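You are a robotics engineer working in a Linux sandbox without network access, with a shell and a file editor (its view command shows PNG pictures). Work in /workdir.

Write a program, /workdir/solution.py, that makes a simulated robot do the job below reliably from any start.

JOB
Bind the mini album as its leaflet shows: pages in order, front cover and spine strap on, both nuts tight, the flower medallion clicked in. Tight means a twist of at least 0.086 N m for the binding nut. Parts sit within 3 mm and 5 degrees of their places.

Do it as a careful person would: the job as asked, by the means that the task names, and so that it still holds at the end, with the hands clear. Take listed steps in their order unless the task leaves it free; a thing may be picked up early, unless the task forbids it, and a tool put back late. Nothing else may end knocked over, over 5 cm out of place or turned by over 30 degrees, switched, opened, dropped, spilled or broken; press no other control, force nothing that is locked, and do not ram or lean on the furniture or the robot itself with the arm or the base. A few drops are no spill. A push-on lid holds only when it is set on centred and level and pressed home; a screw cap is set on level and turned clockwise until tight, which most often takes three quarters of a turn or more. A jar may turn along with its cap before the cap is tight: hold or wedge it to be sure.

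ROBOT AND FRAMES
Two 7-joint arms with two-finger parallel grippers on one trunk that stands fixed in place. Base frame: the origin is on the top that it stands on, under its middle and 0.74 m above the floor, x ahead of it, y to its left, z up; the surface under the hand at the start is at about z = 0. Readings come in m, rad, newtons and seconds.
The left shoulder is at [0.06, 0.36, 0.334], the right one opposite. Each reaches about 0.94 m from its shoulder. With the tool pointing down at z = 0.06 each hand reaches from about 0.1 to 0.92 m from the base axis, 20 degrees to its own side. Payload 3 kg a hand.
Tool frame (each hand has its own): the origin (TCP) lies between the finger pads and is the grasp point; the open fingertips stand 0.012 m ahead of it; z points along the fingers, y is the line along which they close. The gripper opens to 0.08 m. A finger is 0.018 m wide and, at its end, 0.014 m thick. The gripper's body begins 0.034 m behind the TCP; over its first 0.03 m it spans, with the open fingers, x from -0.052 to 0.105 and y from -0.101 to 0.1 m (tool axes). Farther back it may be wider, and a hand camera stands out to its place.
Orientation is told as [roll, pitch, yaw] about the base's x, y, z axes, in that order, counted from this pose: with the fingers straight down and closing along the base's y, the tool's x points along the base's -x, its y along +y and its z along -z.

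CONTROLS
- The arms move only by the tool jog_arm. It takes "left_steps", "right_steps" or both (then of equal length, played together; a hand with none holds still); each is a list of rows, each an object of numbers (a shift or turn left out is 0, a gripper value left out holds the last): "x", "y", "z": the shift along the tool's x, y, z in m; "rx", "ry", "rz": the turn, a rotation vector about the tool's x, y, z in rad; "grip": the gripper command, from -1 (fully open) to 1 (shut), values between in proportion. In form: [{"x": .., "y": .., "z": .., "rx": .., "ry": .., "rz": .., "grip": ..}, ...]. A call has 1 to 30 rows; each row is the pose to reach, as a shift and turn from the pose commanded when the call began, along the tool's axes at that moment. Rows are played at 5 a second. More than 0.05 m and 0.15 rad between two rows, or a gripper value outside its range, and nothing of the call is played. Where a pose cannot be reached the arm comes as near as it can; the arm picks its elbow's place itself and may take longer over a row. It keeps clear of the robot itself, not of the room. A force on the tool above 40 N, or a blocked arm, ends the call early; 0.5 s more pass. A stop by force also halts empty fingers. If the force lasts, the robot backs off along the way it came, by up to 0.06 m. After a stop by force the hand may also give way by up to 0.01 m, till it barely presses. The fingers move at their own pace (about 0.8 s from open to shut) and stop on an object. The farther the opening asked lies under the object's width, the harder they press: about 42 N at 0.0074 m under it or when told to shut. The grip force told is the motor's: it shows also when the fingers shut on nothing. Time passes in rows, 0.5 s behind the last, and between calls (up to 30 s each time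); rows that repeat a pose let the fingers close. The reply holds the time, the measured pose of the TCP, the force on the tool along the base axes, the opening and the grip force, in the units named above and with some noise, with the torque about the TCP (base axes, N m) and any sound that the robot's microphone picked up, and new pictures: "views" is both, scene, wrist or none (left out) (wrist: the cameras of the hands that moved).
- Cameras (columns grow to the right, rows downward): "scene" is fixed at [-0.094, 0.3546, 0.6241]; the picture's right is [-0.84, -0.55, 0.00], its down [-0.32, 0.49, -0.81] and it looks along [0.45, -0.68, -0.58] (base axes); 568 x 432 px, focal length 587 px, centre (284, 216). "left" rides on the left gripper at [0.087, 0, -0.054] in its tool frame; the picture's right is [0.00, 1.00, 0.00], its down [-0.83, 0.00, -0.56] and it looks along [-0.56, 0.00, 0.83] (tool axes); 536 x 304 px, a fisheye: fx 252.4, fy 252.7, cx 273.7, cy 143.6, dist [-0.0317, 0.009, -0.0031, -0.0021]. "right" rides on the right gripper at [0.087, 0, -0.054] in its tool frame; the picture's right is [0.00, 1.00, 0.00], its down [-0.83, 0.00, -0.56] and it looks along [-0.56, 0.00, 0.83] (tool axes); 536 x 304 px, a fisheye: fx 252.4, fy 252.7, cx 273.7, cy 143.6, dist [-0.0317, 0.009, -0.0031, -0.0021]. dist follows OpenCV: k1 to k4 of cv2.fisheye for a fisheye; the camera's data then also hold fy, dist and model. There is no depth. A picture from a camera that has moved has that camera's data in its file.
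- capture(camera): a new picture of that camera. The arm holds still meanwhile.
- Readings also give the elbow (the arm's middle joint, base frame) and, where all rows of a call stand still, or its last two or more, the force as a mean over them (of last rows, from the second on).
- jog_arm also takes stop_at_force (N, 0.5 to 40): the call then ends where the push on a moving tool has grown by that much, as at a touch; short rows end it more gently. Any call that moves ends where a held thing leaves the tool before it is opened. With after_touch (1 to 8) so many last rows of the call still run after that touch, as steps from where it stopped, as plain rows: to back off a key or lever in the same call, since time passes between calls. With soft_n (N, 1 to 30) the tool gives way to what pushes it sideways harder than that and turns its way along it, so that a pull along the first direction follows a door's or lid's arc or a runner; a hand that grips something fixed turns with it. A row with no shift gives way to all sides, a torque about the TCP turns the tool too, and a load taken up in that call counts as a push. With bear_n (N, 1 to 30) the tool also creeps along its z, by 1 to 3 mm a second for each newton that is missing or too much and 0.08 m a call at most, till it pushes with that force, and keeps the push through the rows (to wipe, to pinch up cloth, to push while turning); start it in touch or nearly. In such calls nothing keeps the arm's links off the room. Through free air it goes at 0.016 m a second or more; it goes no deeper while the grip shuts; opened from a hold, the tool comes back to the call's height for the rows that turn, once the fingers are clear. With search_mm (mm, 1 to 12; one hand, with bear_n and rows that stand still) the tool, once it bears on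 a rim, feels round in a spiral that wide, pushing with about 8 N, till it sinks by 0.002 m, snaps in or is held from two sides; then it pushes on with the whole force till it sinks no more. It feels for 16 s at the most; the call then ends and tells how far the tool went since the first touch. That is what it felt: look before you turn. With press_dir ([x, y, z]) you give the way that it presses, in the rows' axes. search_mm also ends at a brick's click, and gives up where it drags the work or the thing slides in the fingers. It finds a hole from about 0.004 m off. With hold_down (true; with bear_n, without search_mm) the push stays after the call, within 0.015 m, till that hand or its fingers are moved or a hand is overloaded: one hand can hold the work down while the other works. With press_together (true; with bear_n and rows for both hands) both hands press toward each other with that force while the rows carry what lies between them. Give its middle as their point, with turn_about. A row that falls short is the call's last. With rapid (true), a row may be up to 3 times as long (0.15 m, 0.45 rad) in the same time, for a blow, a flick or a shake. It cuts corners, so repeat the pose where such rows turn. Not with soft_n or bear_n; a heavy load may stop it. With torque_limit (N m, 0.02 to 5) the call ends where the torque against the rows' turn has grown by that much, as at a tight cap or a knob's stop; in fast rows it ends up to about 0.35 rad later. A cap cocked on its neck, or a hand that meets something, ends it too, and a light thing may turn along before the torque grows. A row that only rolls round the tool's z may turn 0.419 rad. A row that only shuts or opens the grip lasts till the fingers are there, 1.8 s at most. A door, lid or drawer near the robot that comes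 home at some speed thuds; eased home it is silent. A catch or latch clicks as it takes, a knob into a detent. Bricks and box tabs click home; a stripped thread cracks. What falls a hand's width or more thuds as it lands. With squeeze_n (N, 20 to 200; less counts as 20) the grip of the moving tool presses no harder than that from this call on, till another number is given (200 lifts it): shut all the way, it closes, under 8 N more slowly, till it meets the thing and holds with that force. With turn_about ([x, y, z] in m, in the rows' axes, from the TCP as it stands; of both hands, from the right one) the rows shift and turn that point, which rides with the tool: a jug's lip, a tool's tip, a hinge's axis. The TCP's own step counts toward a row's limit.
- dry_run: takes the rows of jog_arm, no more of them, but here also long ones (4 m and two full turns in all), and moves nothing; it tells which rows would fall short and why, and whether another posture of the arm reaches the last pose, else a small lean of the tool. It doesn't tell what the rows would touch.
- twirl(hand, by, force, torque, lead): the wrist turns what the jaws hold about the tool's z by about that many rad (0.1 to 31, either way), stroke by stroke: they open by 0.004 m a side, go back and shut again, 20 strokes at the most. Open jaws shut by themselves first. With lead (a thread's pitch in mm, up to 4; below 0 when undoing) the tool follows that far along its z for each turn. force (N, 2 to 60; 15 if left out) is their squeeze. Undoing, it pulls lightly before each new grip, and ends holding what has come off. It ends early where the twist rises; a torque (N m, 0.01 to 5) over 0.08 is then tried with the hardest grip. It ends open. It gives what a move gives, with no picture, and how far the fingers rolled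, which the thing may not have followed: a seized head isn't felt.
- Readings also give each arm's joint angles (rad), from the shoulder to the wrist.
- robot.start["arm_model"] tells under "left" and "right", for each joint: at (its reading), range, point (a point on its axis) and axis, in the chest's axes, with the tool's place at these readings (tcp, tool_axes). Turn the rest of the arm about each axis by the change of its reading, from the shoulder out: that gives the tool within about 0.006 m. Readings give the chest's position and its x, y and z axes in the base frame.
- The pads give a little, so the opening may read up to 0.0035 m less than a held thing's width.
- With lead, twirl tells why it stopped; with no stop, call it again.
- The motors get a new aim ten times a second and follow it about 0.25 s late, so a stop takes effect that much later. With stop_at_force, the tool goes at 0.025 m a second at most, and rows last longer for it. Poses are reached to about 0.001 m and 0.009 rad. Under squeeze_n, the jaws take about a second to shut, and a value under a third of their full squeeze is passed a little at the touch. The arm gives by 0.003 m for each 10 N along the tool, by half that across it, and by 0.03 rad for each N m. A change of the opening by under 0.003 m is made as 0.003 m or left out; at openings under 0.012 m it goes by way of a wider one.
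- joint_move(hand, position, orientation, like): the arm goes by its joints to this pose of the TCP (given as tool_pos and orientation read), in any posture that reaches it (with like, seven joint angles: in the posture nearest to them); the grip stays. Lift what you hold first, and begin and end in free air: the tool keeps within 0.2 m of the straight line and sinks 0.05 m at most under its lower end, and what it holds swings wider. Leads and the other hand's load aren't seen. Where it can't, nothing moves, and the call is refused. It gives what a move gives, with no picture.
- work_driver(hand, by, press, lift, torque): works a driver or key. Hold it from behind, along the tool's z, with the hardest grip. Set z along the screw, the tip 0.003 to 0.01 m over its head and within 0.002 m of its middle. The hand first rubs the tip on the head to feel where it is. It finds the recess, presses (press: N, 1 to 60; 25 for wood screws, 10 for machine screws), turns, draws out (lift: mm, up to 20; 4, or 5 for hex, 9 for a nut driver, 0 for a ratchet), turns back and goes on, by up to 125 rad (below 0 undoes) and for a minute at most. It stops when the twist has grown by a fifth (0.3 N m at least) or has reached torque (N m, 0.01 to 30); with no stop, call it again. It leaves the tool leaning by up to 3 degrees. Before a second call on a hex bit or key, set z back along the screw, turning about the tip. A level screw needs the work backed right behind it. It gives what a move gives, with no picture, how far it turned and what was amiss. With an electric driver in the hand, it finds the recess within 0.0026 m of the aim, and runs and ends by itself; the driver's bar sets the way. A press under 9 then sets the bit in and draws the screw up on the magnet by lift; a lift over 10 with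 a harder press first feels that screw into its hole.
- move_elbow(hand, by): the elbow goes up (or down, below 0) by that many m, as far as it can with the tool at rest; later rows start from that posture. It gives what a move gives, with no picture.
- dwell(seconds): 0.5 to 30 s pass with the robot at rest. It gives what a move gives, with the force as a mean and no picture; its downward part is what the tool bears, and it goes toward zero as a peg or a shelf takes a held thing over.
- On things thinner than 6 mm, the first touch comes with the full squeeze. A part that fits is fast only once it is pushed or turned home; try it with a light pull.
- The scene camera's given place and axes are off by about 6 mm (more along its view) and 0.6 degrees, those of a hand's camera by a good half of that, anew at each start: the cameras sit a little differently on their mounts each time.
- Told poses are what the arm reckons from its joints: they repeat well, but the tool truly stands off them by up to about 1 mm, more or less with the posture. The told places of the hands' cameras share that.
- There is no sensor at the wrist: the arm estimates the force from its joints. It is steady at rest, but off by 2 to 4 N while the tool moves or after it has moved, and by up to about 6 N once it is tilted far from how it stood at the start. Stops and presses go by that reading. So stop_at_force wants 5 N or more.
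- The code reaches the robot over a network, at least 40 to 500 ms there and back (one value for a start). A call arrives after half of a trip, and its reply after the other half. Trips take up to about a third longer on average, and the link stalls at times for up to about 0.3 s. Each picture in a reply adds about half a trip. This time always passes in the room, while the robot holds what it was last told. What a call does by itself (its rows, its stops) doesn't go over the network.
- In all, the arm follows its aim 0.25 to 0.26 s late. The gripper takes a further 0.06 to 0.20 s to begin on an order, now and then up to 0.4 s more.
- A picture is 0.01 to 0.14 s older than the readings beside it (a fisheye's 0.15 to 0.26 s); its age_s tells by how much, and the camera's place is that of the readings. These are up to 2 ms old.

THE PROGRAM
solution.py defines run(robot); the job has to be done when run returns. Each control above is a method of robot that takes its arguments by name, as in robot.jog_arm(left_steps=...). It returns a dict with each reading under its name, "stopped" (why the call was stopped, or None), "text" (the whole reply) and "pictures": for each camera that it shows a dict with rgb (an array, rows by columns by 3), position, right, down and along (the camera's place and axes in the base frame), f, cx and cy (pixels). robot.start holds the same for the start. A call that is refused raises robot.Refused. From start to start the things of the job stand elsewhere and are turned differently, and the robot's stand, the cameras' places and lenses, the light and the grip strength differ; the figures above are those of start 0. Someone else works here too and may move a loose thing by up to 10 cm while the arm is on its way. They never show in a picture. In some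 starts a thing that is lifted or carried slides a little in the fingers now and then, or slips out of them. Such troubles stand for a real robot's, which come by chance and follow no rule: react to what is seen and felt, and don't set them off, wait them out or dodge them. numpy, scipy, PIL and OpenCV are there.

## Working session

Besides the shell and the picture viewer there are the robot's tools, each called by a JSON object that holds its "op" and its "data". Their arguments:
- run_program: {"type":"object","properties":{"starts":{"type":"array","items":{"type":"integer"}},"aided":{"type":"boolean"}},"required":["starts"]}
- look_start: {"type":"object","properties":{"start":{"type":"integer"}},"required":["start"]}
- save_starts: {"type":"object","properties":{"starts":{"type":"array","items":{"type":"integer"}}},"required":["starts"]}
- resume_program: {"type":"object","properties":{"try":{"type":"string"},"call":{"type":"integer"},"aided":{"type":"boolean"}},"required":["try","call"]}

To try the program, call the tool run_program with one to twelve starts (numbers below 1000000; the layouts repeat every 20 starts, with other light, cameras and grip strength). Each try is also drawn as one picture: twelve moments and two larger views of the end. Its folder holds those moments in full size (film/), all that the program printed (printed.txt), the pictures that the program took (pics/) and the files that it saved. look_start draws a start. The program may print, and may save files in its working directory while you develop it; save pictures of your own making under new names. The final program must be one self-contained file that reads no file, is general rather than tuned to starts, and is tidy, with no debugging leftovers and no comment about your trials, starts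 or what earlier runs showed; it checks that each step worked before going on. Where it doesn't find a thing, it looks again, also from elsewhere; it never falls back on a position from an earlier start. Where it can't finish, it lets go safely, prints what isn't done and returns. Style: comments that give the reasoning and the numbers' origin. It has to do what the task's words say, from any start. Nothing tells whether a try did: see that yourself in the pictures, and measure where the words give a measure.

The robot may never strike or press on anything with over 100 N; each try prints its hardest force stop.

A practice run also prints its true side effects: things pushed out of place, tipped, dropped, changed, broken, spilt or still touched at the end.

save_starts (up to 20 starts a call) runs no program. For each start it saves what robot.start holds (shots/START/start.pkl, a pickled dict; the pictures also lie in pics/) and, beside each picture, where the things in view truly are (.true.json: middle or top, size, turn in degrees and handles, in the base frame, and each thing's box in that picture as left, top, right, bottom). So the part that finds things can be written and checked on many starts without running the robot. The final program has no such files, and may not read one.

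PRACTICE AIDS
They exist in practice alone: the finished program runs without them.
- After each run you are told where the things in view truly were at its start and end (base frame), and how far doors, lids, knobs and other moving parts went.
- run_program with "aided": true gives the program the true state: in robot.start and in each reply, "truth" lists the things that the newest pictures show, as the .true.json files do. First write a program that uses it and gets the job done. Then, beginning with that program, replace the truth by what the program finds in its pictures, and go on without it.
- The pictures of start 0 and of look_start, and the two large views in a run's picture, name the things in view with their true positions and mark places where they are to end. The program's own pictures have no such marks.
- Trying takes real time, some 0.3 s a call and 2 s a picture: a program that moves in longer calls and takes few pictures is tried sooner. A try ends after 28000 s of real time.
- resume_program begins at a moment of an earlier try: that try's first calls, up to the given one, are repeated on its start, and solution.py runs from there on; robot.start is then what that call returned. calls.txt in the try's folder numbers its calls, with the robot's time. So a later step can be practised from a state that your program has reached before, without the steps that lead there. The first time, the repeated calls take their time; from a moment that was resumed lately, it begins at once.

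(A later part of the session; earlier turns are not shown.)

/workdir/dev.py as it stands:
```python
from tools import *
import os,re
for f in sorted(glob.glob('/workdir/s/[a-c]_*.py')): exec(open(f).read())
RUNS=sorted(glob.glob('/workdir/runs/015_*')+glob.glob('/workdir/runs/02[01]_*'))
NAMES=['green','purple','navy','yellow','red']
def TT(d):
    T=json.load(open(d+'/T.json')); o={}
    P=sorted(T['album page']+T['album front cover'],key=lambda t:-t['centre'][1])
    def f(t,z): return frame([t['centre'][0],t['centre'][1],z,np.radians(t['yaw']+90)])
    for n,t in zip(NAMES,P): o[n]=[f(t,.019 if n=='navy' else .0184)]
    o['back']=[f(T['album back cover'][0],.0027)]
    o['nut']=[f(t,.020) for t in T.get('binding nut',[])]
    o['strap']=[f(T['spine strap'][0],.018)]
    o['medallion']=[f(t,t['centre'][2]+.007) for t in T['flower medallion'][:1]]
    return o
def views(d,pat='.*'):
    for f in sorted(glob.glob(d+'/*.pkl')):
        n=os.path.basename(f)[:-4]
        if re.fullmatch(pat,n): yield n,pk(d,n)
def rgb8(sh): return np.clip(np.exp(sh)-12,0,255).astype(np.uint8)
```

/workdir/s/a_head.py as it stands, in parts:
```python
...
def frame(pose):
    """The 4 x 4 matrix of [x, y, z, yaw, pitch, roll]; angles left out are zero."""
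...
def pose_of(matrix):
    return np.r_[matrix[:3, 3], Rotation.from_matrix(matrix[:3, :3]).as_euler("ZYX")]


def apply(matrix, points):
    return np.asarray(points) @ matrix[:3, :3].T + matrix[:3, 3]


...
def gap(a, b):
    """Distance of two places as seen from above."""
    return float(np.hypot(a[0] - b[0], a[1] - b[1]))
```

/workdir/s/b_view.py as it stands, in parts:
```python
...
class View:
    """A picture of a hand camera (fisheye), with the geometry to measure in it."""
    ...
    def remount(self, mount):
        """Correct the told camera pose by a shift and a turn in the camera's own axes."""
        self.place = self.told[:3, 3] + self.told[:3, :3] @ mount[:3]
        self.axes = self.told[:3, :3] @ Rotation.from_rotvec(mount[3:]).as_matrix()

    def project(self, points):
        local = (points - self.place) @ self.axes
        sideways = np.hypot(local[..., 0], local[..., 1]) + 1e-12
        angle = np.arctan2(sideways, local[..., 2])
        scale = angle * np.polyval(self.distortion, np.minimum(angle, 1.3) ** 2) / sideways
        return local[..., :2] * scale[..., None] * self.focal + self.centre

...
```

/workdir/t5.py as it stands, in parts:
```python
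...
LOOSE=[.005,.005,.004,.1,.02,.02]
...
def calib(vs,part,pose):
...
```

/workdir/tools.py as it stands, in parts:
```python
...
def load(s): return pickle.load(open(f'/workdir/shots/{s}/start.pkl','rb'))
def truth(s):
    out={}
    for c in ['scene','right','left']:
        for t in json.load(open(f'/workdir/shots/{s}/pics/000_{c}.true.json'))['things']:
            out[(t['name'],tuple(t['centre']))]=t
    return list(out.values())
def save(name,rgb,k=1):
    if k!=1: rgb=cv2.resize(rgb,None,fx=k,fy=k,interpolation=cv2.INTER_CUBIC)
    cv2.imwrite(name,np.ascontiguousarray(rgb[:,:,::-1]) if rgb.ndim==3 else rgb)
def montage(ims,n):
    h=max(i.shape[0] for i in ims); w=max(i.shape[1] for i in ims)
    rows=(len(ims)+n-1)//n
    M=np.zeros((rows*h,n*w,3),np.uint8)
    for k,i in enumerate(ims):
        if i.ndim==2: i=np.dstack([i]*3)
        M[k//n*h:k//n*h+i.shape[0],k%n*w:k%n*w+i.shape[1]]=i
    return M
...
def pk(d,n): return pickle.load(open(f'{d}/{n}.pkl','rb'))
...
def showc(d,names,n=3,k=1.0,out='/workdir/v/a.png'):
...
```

```bash
cd /workdir && cat > t8.py <<'E'
from dev import *
np.set_printoptions(precision=2,suppress=True,linewidth=160)
for d in ['/workdir/runs/022_start30']+RUNS[-3:]:
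    print(d)
    for n,p in views(d,'[cnmtps].' ):
        if 'meas' not in p: continue
        v=View(p['pic'],np.zeros(6)); H=frame(p['meas']); C=np.linalg.inv(H)@v.told
        nom=np.array([-.087,0,.054])
        print(n,p['side'],p['meas'][:3]*1000,p['meas'][3:],'cam in hand',C[:3,3]*1000,'base off',(v.place-apply(H,nom))*1000,pose_of(C)[3:]*1000)
E
python t8.py; cat shots/0/pics/000_left.json; python -c "
from tools import *
import numpy as np
for s in range(8):
    S=load(s)
    for c in ('left','right'):
        print(s,c,np.round((np.array(S['pictures'][c]['position'])-S[c+'_tool_pos'])*1000,2),S[c+'_orientation'])
"
```

```text
/workdir/runs/022_start30
c0 left [ 279.4 -169.7   89.8] [0. 0. 0.] cam in hand [-88.3   -0.52  51.9 ] base off [-1.3  -0.53 -2.1 ] [1571.37    0.18 2544.77]
c1 left [ 259.1 -119.4   59.7] [0. 0. 0.] cam in hand [-88.1   -0.52  52.  ] base off [-1.1  -0.53 -2.  ] [1571.83    0.24 2544.63]
c2 left [ 259.3 -219.2   59.9] [0. 0. 0.] cam in hand [-88.1   -0.52  52.2 ] base off [-1.1  -0.53 -1.8 ] [1571.43    0.3  2544.83]
c3 left [ 266.6 -176.6   59.8] [-0.8  0.   0. ] cam in hand [-88.14  -0.09  51.82] base off [-0.86  0.76 -2.17] [1571.19    1.29 2544.49]
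c4 left [ 299.1 -170.4   59.9] [-1.6  0.   0. ] cam in hand [-88.58   1.14  52.1 ] base off [ 1.19  1.54 -1.9 ] [1571.29    1.23 2544.68]
c5 left [ 218.9 -198.2   90. ] [-1.6  0.   0. ] cam in hand [-88.47   0.94  52.  ] base off [ 0.99  1.44 -2.  ] [1571.3     1.39 2544.29]
c6 left [ 252.2 -175.9   60.1] [-2.4  0.   0. ] cam in hand [-89.69   1.24  52.12] base off [ 2.83  0.91 -1.87] [1571.83    0.67 2543.26]
c7 left [ 265.2 -209.1   60.4] [-3.  0.  0.] cam in hand [-89.93   0.48  51.64] base off [ 2.97 -0.06 -2.35] [1571.32    0.91 2542.14]
c8 left [ 224.4 -134.    89.7] [-3.  0.  0.] cam in hand [-90.15   1.01  51.94] base off [ 3.27 -0.56 -2.05] [1571.38    0.84 2542.25]
c9 left [ 258.8 -169.2   50.1] [ 0.  0. -0.] cam in hand [-88.2   -0.65  51.62] base off [-1.21 -0.66 -2.37] [1571.35    1.21 2545.57]
s4 left [ 280.1 -100.3  199.8] [-0.   0.5 -0. ] cam in hand [-88.32  -0.66  52.27] base off [-1.98 -0.66 -0.9 ] [1570.88   -0.02 2544.52]
/workdir/runs/021_start31
m0 left [172.3  35.2  55.1] [-2.2  0.   0. ] cam in hand [-86.36  -1.16  53.6 ] base off [-1.32  0.16 -0.4 ] [1571.35    0.25 2544.72]
m1 left [172.   34.9  54.8] [-0.8 -0.  -0. ] cam in hand [-87.79  -0.31  53.57] base off [-0.78  0.34 -0.43] [1570.02   -1.35 2544.73]
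n0 left [ 168.3 -246.    54.8] [-2.1  -0.25  0.  ] cam in hand [-86.58  -1.37  53.59] base off [-1.44  0.26 -0.29] [1571.4    -0.17 2545.1 ]
n1 left [ 195.1 -286.3   54.8] [-2.1  -0.25  0.  ] cam in hand [-86.71  -1.33  53.63] base off [-1.34  0.36 -0.29] [1571.3     0.29 2545.69]
p0 left [353.3  83.2  59.9] [-0.02  0.   -0.  ] cam in hand [-87.84   0.62  53.53] base off [-0.83  0.63 -0.47] [1571.09   -2.08 2543.76]
p1 left [350.5  -4.7  60.2] [-0.02  0.   -0.  ] cam in hand [-87.84   0.72  53.43] base off [-0.83  0.73 -0.57] [1570.8    -1.63 2543.48]
p2 left [348.9 -93.2  59.3] [-0.02  0.   -0.  ] cam in hand [-87.74   0.82  54.03] base off [-0.73  0.83  0.03] [1570.69   -1.78 2543.44]
p4 left [ 344.9 -268.9   60. ] [-0.02  0.   -0.  ] cam in hand [-87.74   0.35  53.63] base off [-0.73  0.36 -0.37] [1572.68   -1.61 2543.65]
s0 left [329.5   0.1 219.6] [ 0.  -0.3  0. ] cam in hand [-87.4    0.8   54.15] base off [-0.43  0.8   0.02] [1570.58   -0.15 2544.52]
s1 left [350.3   0.  179.8] [-0.    0.15  0.  ] cam in hand [-87.89   0.49  53.73] base off [-0.91  0.5  -0.14] [1572.37   -0.61 2544.4 ]
s2 left [ 349.9 -250.1  180.1] [-0.    0.15  0.  ] cam in hand [-87.86   0.79  53.53] base off [-0.91  0.8  -0.34] [1572.09   -0.32 2544.13]
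s3 left [ 290.4 -270.4  200.5] [-0.   0.5  0. ] cam in hand [-87.54   0.7   52.85] base off [-1.03  0.7  -0.75] [1572.35    0.72 2542.98]
s4 left [ 280.2 -100.3  199.8] [-0.   0.5 -0. ] cam in hand [-87.75   0.49  52.97] base off [-1.15  0.49 -0.55] [1572.42   -1.59 2544.63]
s5 left [299.9  60.2 200. ] [-0.   0.5 -0. ] cam in hand [-87.79   0.49  52.83] base off [-1.25  0.49 -0.65] [1572.24   -1.29 2544.53]
t0 left [165.2  85.   54.7] [0.14 0.3  0.  ] cam in hand [-87.69   0.92  53.33] base off [-0.98  0.8  -0.43] [1571.18    0.43 2542.31]
/workdir/runs/021_start34
m0 left [ 267.2 -183.3   54.9] [-2.2 -0.   0. ] cam in hand [-85.95  -1.06  53.79] base off [-1.47 -0.23 -0.21] [1570.36    0.06 2543.08]
m1 left [ 266.8 -183.5   54.5] [-0.8 -0.  -0. ] cam in hand [-87.36  -0.92  53.87] base off [-0.92 -0.38 -0.13] [1571.3     1.57 2546.9 ]
n0 right [ 222.4 -506.8   55.1] [-0.    0.55 -0.  ] cam in hand [-86.13  -0.2   53.47] base off [ 0.46 -0.2  -0.9 ] [1570.07   -0.79 2545.38]
n1 right [ 218.3 -536.    55.3] [-0.    0.55 -0.  ] cam in hand [-86.44   0.41  53.4 ] base off [ 0.16  0.41 -0.8 ] [1571.09    0.76 2545.17]
p0 left [ 422.8 -164.9   59.8] [-0.05  0.    0.  ] cam in hand [-88.11  -0.29  53.72] base off [-1.12 -0.23 -0.27] [1570.82   -0.72 2545.35]
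p1 left [ 417.6 -251.8   59.6] [-0.05  0.    0.  ] cam in hand [-87.82   0.03  53.52] base off [-0.82  0.07 -0.47] [1570.64   -0.52 2545.35]
p2 left [ 412.8 -339.5   60.4] [-0.05  0.    0.  ] cam in hand [-88.23   0.21  52.72] base off [-1.22  0.27 -1.27] [1570.8    -0.5  2545.46]
p4 right [ 401.6 -515.5   59.7] [-0.05  0.    0.  ] cam in hand [-86.42   0.1   53.33] base off [ 0.58  0.07 -0.67] [1571.16    0.75 2545.28]
s0 left [330.2   0.3 219.8] [ 0.   -0.3  -0.01] cam in hand [-87.56  -0.08  53.99] base off [-0.53 -0.08 -0.18] [1570.93   -1.62 2547.73]
s1 left [349.6  -0.5 179.8] [-0.    0.15  0.  ] cam in hand [-87.91  -0.14  53.22] base off [-1.01 -0.13 -0.64] [1569.68    0.15 2545.55]
s2 left [ 350.  -250.7  179.7] [-0.    0.15  0.  ] cam in hand [-87.96   0.57  53.29] base off [-1.05  0.57 -0.56] [1569.82    1.96 2546.33]
s3 left [ 289.9 -270.3  199.6] [-0.    0.49 -0.01] cam in hand [-87.57   0.13  52.96] base off [-0.99  0.13 -0.65] [1570.55    0.12 2545.52]
s4 left [279.7 -99.9 200.1] [0.  0.5 0. ] cam in hand [-87.87  -0.14  52.96] base off [-1.26 -0.14 -0.5 ] [1571.16    0.05 2546.24]
s5 left [300.1  59.8 199.4] [0.  0.5 0. ] cam in hand [-88.01  -0.34  53.  ] base off [-1.36 -0.34 -0.4 ] [1570.83    0.02 2546.34]
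t0 left [ 243.9 -139.3   54.5] [0.47 0.   0.  ] cam in hand [-87.72   0.58  53.52] base off [-0.9   0.2  -0.47] [1569.55   -0.4  2545.22]
/workdir/runs/021_start36
m0 left [243.1 -14.5  55. ] [-2.2 -0.  -0. ] cam in hand [-86.26   1.23  53.89] base off [ 0.56 -1.32 -0.11] [1573.26    1.41 2545.56]
m1 left [242.7 -14.3  54.7] [-0.8 -0.  -0. ] cam in hand [-85.47   0.17  53.87] base off [ 1.18 -0.98 -0.13] [1573.01    1.19 2545.27]
n0 left [ 300.3 -232.1   55.1] [-2.1  0.  -0. ] cam in hand [-86.35   1.08  53.26] base off [ 0.6  -1.1  -0.75] [1573.82    0.76 2542.48]
n1 left [ 280.3 -276.8   54.8] [-2.1  0.  -0. ] cam in hand [-86.72   1.32  53.76] base off [ 1.   -0.9  -0.25] [1573.63    0.6  2542.24]
p0 left [402.8  10.3  60.3] [ 0.07  0.   -0.  ] cam in hand [-85.45  -0.98  53.83] base off [ 1.61 -0.88 -0.17] [1573.49    0.13 2545.08]
p1 left [409.8 -78.1  60.2] [ 0.07  0.   -0.  ] cam in hand [-85.72  -0.56  53.63] base off [ 1.31 -0.48 -0.37] [1573.25    0.2  2545.11]
p2 left [ 415.5 -165.3   60.3] [ 0.07  0.   -0.  ] cam in hand [-85.22  -0.5   53.83] base off [ 1.81 -0.38 -0.17] [1573.34    0.28 2545.11]
p4 left [ 429.3 -341.1   60.4] [ 0.07  0.   -0.  ] cam in hand [-85.92  -0.75  53.6 ] base off [ 1.12 -0.68 -0.4 ] [1573.08   -1.79 2547.15]
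s0 left [329.3  -0.2 219.7] [ 0.  -0.3 -0. ] cam in hand [-85.21  -0.41  53.46] base off [ 1.88 -0.41  0.02] [1573.44    0.11 2547.52]
s1 left [349.7   0.3 180.4] [-0.    0.15 -0.  ] cam in hand [-85.73  -0.39  53.74] base off [ 1.22 -0.4  -0.45] [1571.97    1.32 2545.17]
s2 left [ 349.2 -249.9  179.7] [-0.    0.15 -0.  ] cam in hand [-85.57  -0.59  54.06] base off [ 1.42 -0.6  -0.15] [1572.49    0.66 2545.35]
s3 left [ 289.8 -270.   200. ] [-0.   0.5  0. ] cam in hand [-85.79  -0.63  54.32] base off [ 1.22 -0.64 -0.3 ] [1572.9     2.17 2545.23]
s4 left [ 280.  -100.2  199.7] [-0.   0.5  0. ] cam in hand [-85.82  -0.65  54.13] base off [ 1.09 -0.65 -0.45] [1572.63    0.84 2545.5 ]
s5 left [299.9  60.3 200.2] [-0.   0.5 -0. ] cam in hand [-85.56  -0.75  54.28] base off [ 1.39 -0.76 -0.45] [1572.71   -0.82 2545.55]
t0 left [247.2  48.7  54.8] [ 0.07  0.   -0.  ] cam in hand [-85.78  -1.46  53.93] base off [ 1.31 -1.38 -0.07] [1573.41    0.53 2544.87]
{"position": [0.5414, -0.0691, 0.3628], "right": [-0.0008, 1.0, -0.0007], "down": [0.8277, 0.0011, 0.5612], "along": [0.5612, -0.0001, -0.8277], "f": 252.4, "cx": 273.7, "cy": 143.6, "fy": 252.7, "dist": [-0.0317, 0.009, -0.0031, -0.0021], "model": "fisheye", "age_s": 0.241}0 left [-87.8  -0.6  53.7] [0.0, 0.0, 0.002]
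0 right [-86.4   0.2  53.6] [0.0, 0.0, 0.0]
1 left [-85.2   0.2  54.1] [0.0, 0.0, 0.0]
1 right [-87.    0.1  53.3] [-0.007, 0.0, 0.002]
2 left [-85.8   0.1  53.6] [0.0, 0.0, 0.0]
2 right [-86.8   0.2  53.4] [-0.002, 0.0, 0.003]
3 left [-85.8   1.   53.4] [0.004, -0.002, -0.008]
3 right [-86.6   0.1  53.6] [0.0, 0.0, 0.0]
4 left [-87.    1.5  53.8] [0.0, 0.0, 0.0]
4 right [-86.3  -0.6  53.4] [-0.002, 0.0, 0.003]
5 left [-87.3   0.7  53.3] [0.0, -0.002, 0.0]
5 right [-86.2   0.4  52.9] [0.0, 0.0, -0.003]
6 left [-86.3   1.   53.6] [0.0, 0.0, 0.0]
6 right [-86.6   0.   53.6] [0.0, 0.0, 0.0]
7 left [-87.3  -1.   53.8] [0.0, 0.0, 0.002]
7 right [-86.4   0.1  53.4] [0.0, 0.0, 0.0]
```

```bash
cd /workdir && cat > t9.py <<'E'
from t5 import *
np.set_printoptions(precision=2,suppress=True,linewidth=160)
d='/workdir/runs/022_start30'; T=TT(d)
NOM=np.eye(4); NOM[:3,3]=[-.087,0,.054]
a=np.arctan2(.5612,.8277); NOM[:3,:3]=np.array([[0,1,0],[np.cos(a),0,np.sin(a)],[np.sin(a),0,-np.cos(a)]]).T
for mode in 'abc':
    vs=[]
    for n,p in views(d,'c.'):
        v=View(p['pic'],np.zeros(6)); H=frame(p['meas'])
        if mode=='b': v.told=H@NOM
        if mode=='c':
            R=v.told[:3,:3]@NOM[:3,:3].T; v.told[:3,3]=H[:3,3]+R@NOM[:3,3]
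        v.remount(np.zeros(6)); vs.append(v)
    m,P,r,q=calib(vs,PARTS['back'],T['back'][0])
    E=[]
    for v in vs:
        p,qq=PARTS['back'].shape.fit([v],P,LOOSE); E.append(pose_of(p)-pose_of(P))
    E=np.array(E)*1000
    print(mode,m*1000,'err',(pose_of(P)-pose_of(T['back'][0]))*1000,r); print(E.T); print(E.std(0))
E
python t9.py; cat runs/022_start30/log.txt | head -30
```

```text
a [-0.97  6.99  2.14 -0.68  2.12 -0.55] err [ 0.96 -0.69 -0.   -8.17  0.   -0.  ] 0.08907120888287068
[[ 0.09  0.39  0.14  0.01  0.01 -0.11  0.3  -0.27  0.05 -0.  ]
 [ 0.05 -0.05 -0.02 -0.27  0.33  0.   -0.05  0.11 -0.09 -0.  ]
 [-0.26 -0.14  0.13 -0.31  0.14 -0.11  0.16 -0.22  0.07 -0.34]
 [-0.7  -1.21  0.31  3.46  3.07  0.8  -2.89 -0.63  0.06 -0.24]
 [-1.41 -0.71  1.1  -4.28 -3.15 -1.46  3.86  3.79 -0.8   0.38]
 [-2.44 -2.92 -2.41  0.03 -5.95  1.09  0.82  3.01 -1.66 -3.87]]
[0.18 0.14 0.19 1.8  2.52 2.53]
b [-1.55  3.96  2.59 -3.02  6.3  -0.54] err [ 0.18 -0.06 -0.   -7.63 -0.   -0.  ] 0.08172169244898697
[[ 0.1   0.21 -0.16  0.22 -0.24 -0.04 -0.09 -0.15  0.04 -0.06]
 [-0.02 -0.23 -0.15 -0.06  0.19  0.13 -0.04 -0.19  0.07  0.06]
 [-0.14 -0.3   0.16 -0.13 -0.12  0.05 -0.06 -0.24  0.14  0.14]
 [ 0.47 -0.49  1.48  4.76  4.32  2.01 -2.21  0.63  1.21  0.97]
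 [-2.76 -1.95 -0.33 -8.36 -7.62 -5.93  1.2   2.09 -2.33 -1.86]
 [ 0.66  0.55  1.12  2.36 -7.33  0.05 -2.06 -1.02 -5.43  0.59]]
[0.15 0.13 0.16 1.96 3.34 2.92]
c [-1.53  4.11  2.49 -1.18  6.42  0.36] err [ 0.11 -0.05 -0.   -7.44 -0.   -0.  ] 0.07384025842824826
[[ 0.08  0.23 -0.17  0.22 -0.21 -0.04 -0.03 -0.15 -0.01 -0.09]
 [ 0.   -0.22 -0.15 -0.06  0.25  0.17 -0.05 -0.19  0.07  0.01]
 [-0.11 -0.31  0.19 -0.11 -0.08  0.05 -0.05 -0.21  0.1   0.16]
 [ 0.19 -0.33  1.23  4.3   3.94  1.66 -2.03  0.28  0.96  0.66]
 [-2.01 -1.26  0.51 -7.51 -7.04 -5.21  1.72  3.84 -0.74 -0.24]
 [ 1.1   0.91  1.43  2.26 -6.62  0.41 -2.39 -0.9  -5.35  0.04]]
[0.14 0.14 0.15 1.79 3.54 2.83]
s4 left [0.28, -0.1, 0.2, -0.0, 0.5, 0.0] [0.627, 0.23, 0.382, 2.143, 0.375, 1.087, 0.784] [0.161, 0.249, 0.6242] 5.8
b0 left [0.279, -0.169, 0.09, -0.0, 0.0, 0.0] [0.934, 0.473, 0.236, 2.128, -0.202, 0.56, 1.319] [0.1732, 0.175, 0.5792] 8.6
c0 left [0.279, -0.169, 0.09, -0.0, 0.0, 0.0] [0.934, 0.473, 0.236, 2.128, -0.202, 0.56, 1.319] [0.1722, 0.1751, 0.579] 10.2
b1 left [0.259, -0.119, 0.06, -0.0, 0.0, 0.0] [0.934, 0.435, 0.216, 2.314, -0.229, 0.412, 1.342] [0.1681, 0.184, 0.587] 12.2
c1 left [0.259, -0.119, 0.06, -0.0, 0.0, 0.0] [0.934, 0.436, 0.216, 2.313, -0.229, 0.412, 1.342] [0.1691, 0.1829, 0.586] 13.8
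b2 left [0.259, -0.219, 0.06, -0.0, 0.0, 0.0] [1.025, 0.623, 0.213, 1.96, -0.227, 0.581, 1.393] [0.1749, 0.1369, 0.544] 15.9
c2 left [0.259, -0.219, 0.06, -0.0, 0.0, 0.0] [1.025, 0.621, 0.213, 1.96, -0.227, 0.581, 1.393] [0.175, 0.1382, 0.5441] 17.6
b3 left [0.266, -0.176, 0.06, -0.8, 0.0, 0.0] [0.827, 0.571, 0.358, 2.098, -0.382, 0.538, 0.67] [0.1981, 0.167, 0.5581] 20.9
c3 left [0.266, -0.176, 0.06, -0.8, 0.0, 0.0] [0.827, 0.571, 0.358, 2.098, -0.382, 0.538, 0.67] [0.1981, 0.167, 0.5581] 22.6
b4 left [0.299, -0.17, 0.06, -1.6, 0.0, 0.0] [0.634, 0.623, 0.496, 2.061, -0.527, 0.583, -0.101] [0.233, 0.1839, 0.5478] 25.9
c4 left [0.299, -0.17, 0.06, -1.6, 0.0, 0.0] [0.634, 0.621, 0.496, 2.061, -0.527, 0.583, -0.101] [0.233, 0.1837, 0.5488] 27.5
b5 left [0.218, -0.198, 0.09, -1.6, 0.0, 0.0] [0.733, 0.559, 0.553, 2.082, -0.492, 0.628, 0.023] [0.2001, 0.1759, 0.565] 29.7
c5 left [0.218, -0.198, 0.09, -1.6, 0.0, 0.0] [0.733, 0.559, 0.553, 2.082, -0.492, 0.628, 0.023] [0.2001, 0.1759, 0.565] 31.3
b6 left [0.252, -0.176, 0.06, -2.4, 0.0, 0.0] [0.569, 0.649, 0.632, 2.094, -0.675, 0.609, -0.721] [0.239, 0.188, 0.546] 34.5
c6 left [0.252, -0.176, 0.06, -2.4, 0.0, 0.0] [0.569, 0.648, 0.632, 2.094, -0.675, 0.609, -0.721] [0.239, 0.188, 0.546] 36.1
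b7 left [0.265, -0.209, 0.06, -3.0, 0.0, 0.0] [0.527, 0.768, 0.714, 1.948, -0.768, 0.719, -1.288] [0.2609, 0.18, 0.5178] 39.0
c7 left [0.265, -0.209, 0.06, -3.0, 0.0, 0.0] [0.527, 0.768, 0.714, 1.948, -0.768, 0.719, -1.288] [0.2609, 0.18, 0.5178] 40.7
b8 left [0.224, -0.134, 0.09, -3.0, 0.0, 0.0] [0.358, 0.545, 0.84, 2.278, -0.74, 0.614, -1.241] [0.236, 0.229, 0.5759] 42.6
c8 left [0.224, -0.134, 0.09, -3.0, 0.0, 0.0] [0.358, 0.545, 0.84, 2.276, -0.738, 0.614, -1.241] [0.236, 0.229, 0.5759] 44.3
b9 left [0.259, -0.169, 0.05, -0.0, 0.0, 0.0] [0.949, 0.553, 0.241, 2.138, -0.269, 0.475, 1.395] [0.1801, 0.1582, 0.561] 50.6
c9 left [0.259, -0.169, 0.05, -0.0, 0.0, 0.0] [0.949, 0.553, 0.241, 2.14, -0.269, 0.475, 1.395] [0.1801, 0.1582, 0.561] 52.2
```

```bash
cd /workdir && python - <<'E'
from dev import *
showc('runs/021_start31',['s3','s4','s5','n0','t0','m0'],n=2,k=1.5,out='v/a.png')
showc('runs/021_start36',['s3','s4','s5','n0','t0','m0'],n=2,k=1.5,out='v/b.png')
E
```

```text
(no output)
```

View /workdir/v/a.png

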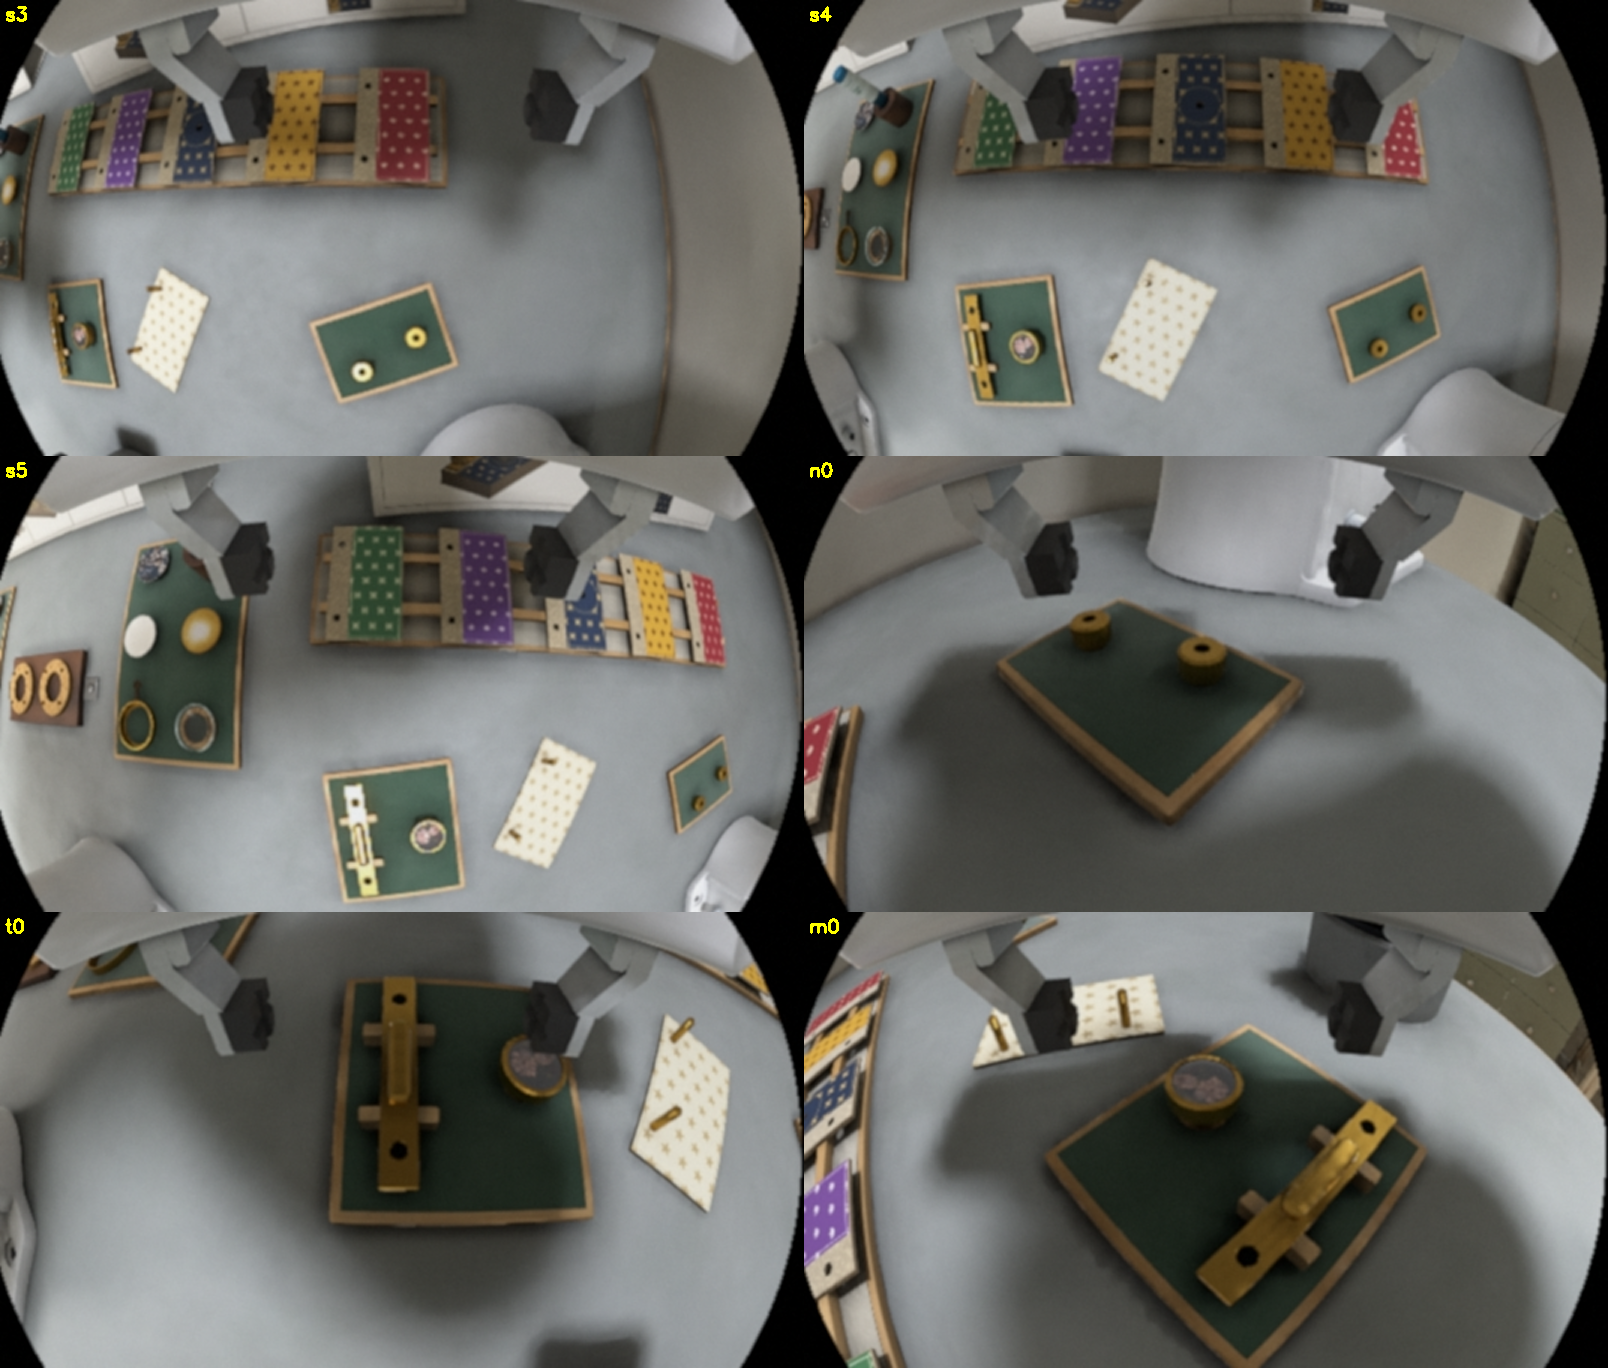

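View /workdir/v/b.png

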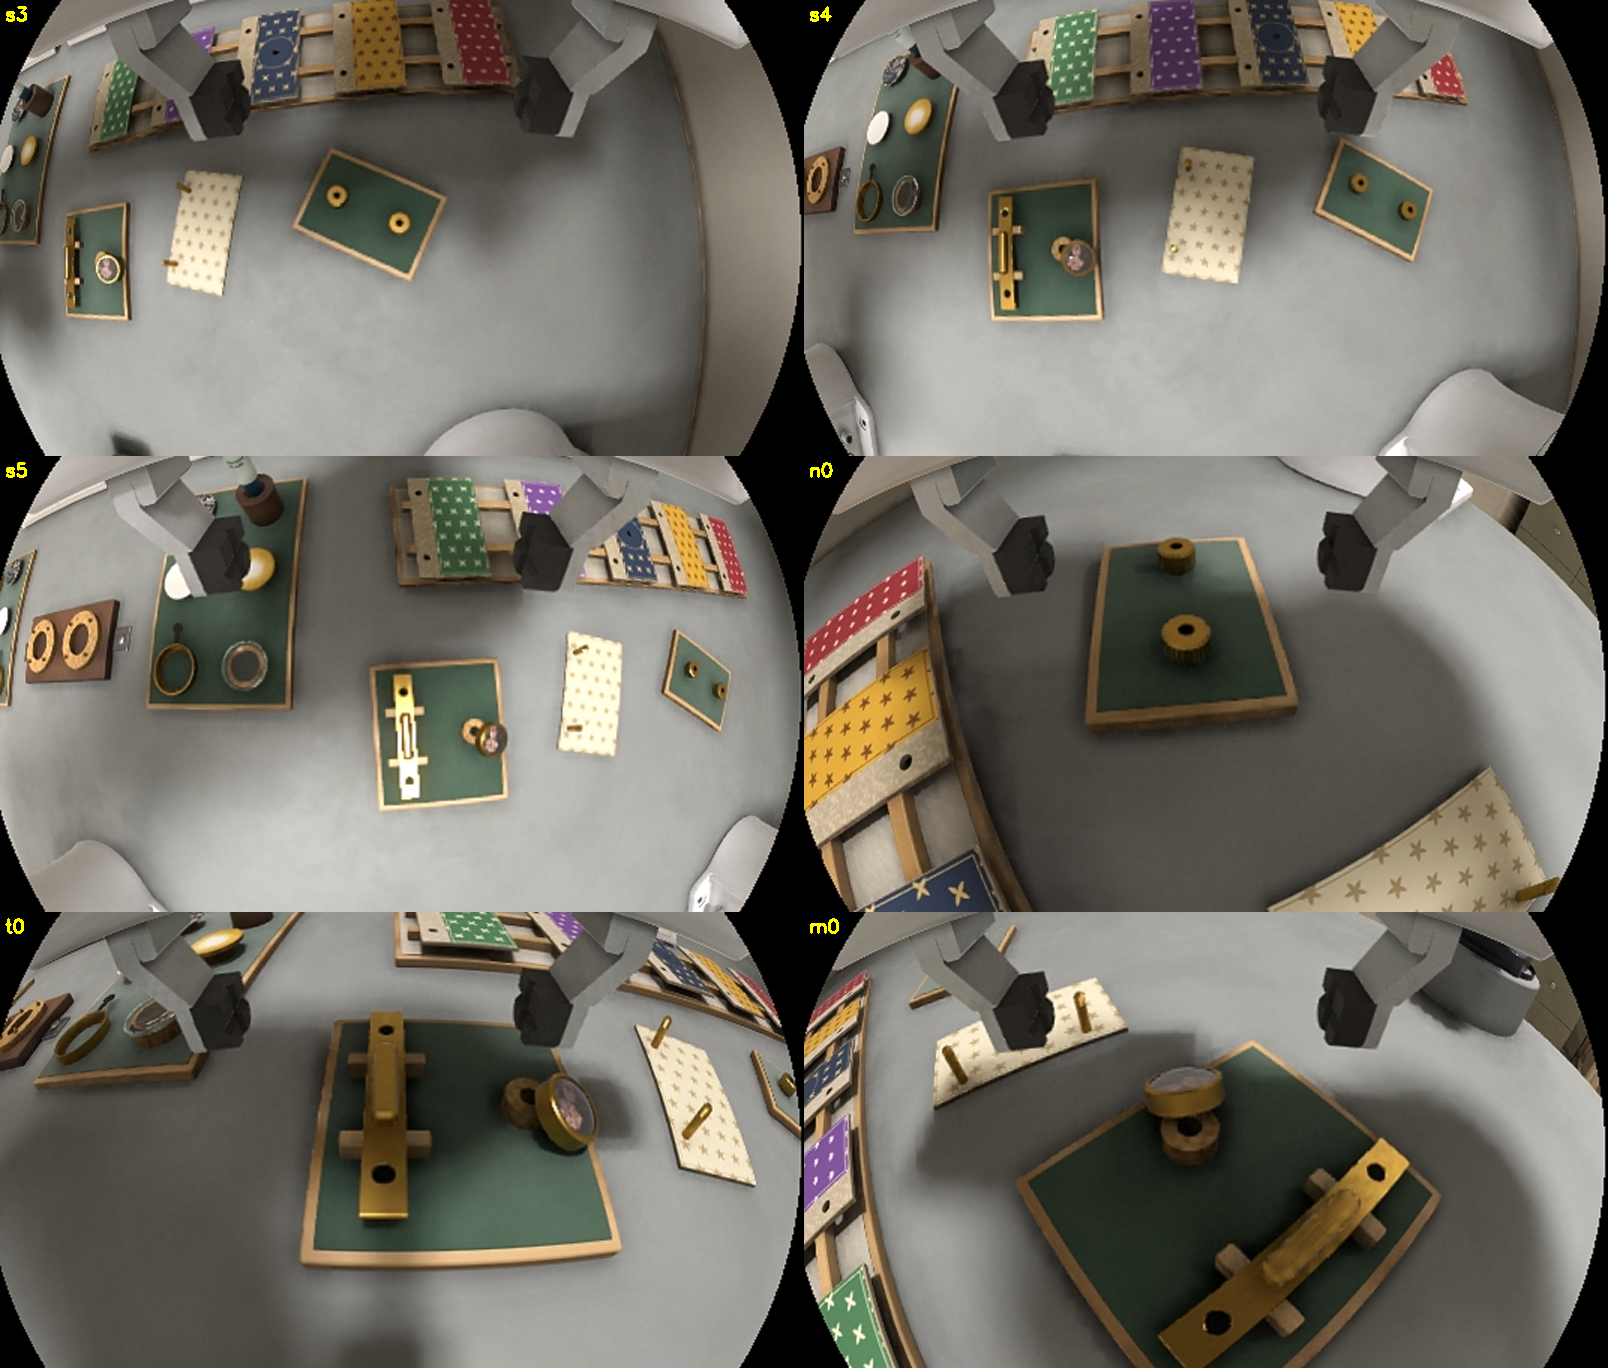

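```bash
cd /workdir
python - <<'E'
from dev import *
# close-ups of small parts, enlarged
ims=[]
for d in RUNS[-9:]:
    T=TT(d)
    for n,key in (('n0','nut'),('t0','strap'),('m0','medallion')):
        try: p=pk(d,n)
        except: continue
        v=View(p['pic'],np.zeros(6))
        P=min(T[key],key=lambda P:gap(P[:2,3],p['cmd']))
        if key=='strap': continue
        u=v.project(P[:3,3]).astype(int); im=p['pic']['rgb']
        c=im[max(0,u[1]-35):u[1]+35,u[0]-35:u[0]+35][::-1,::-1]
        ims.append(cv2.resize(c,None,fx=3.5,fy=3.5,interpolation=cv2.INTER_CUBIC))
save('v/a.png',montage(ims,6))
E
python - <<'E'
from tools import *
for s in range(20):
    T=truth(s)
    P=max([t for t in T if t['name']=='album page'],key=lambda t:t['centre'][1])
    for t in T:
        if t['name']=='brush glue': print(s,np.round(np.array(t['centre'])-P['centre'],3),t['size'],end=' '); break
    for t in T:
        if t['name']=='album leaflet': print(np.round(np.array(t['centre'])-P['centre'],3),t['size'],t['yaw'],P['yaw'],end=''); break
    print()
E
```

```text
0 [0.02  0.145 0.051] [0.016, 0.016, 0.108] [ 0.192 -0.129  0.116] [0.42, 0.193, 0.265] -90.0 -88.0
1 [0.016 0.12  0.051] [0.016, 0.016, 0.108] [ 0.196 -0.099  0.116] [0.42, 0.193, 0.265] -92.0 -88.0
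2 [0.037 0.165 0.051] [0.016, 0.016, 0.108] [ 0.204 -0.056  0.116] [0.42, 0.193, 0.265] -94.0 -90.0
3 [0.011 0.122 0.051] [0.016, 0.016, 0.108] [ 0.17  -0.216  0.116] [0.42, 0.193, 0.265] -92.0 -90.0
4 [0.02  0.155 0.051] [0.016, 0.016, 0.108] [ 0.188 -0.068  0.116] [0.42, 0.193, 0.265] -89.0 -87.0
5 [0.031 0.194 0.051] [0.016, 0.016, 0.108] [ 0.197 -0.045  0.116] [0.42, 0.193, 0.265] -93.0 -88.0
6 [0.019 0.155 0.051] [0.016, 0.016, 0.108] [ 0.194 -0.107  0.116] [0.42, 0.193, 0.265] -87.0 -88.0
7 [0.018 0.182 0.051] [0.016, 0.016, 0.108] [ 0.178 -0.091  0.116] [0.42, 0.193, 0.265] -93.0 -92.0
8 [0.034 0.196 0.051] [0.016, 0.016, 0.108] [ 0.204 -0.161  0.116] [0.42, 0.193, 0.265] -86.0 -87.0
9 [0.007 0.16  0.051] [0.016, 0.016, 0.108] [ 0.19  -0.21   0.116] [0.42, 0.193, 0.265] -88.0 -92.0
10 [0.036 0.101 0.051] [0.016, 0.016, 0.108] [ 0.2   -0.259  0.116] [0.42, 0.193, 0.265] -87.0 -90.0
11 [0.027 0.137 0.051] [0.016, 0.016, 0.108] [ 0.19  -0.202  0.116] [0.42, 0.193, 0.265] -83.0 -91.0
12 [0.014 0.116 0.051] [0.016, 0.016, 0.108] [ 0.17  -0.134  0.116] [0.42, 0.193, 0.265] -89.0 -91.0
13 [0.023 0.109 0.051] [0.016, 0.016, 0.108] [ 0.196 -0.141  0.116] [0.42, 0.193, 0.265] -88.0 -88.0
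14 [0.008 0.135 0.051] [0.016, 0.016, 0.108] 
15 [0.007 0.158 0.051] [0.016, 0.016, 0.108] [ 0.175 -0.125  0.116] [0.42, 0.193, 0.265] -86.0 -90.0
16 [0.027 0.159 0.051] [0.016, 0.016, 0.108] [ 0.212 -0.056  0.116] [0.42, 0.193, 0.265] -91.0 -86.0
17 [0.032 0.154 0.051] [0.016, 0.016, 0.108] [ 0.206 -0.165  0.116] [0.42, 0.193, 0.265] -86.0 -87.0
18 [0.029 0.117 0.051] [0.016, 0.016, 0.108] [ 0.18  -0.159  0.116] [0.42, 0.193, 0.265] -90.0 -91.0
19 [0.006 0.199 0.051] [0.016, 0.016, 0.108] [ 0.176 -0.116  0.116] [0.42, 0.193, 0.265] -89.0 -94.0
```

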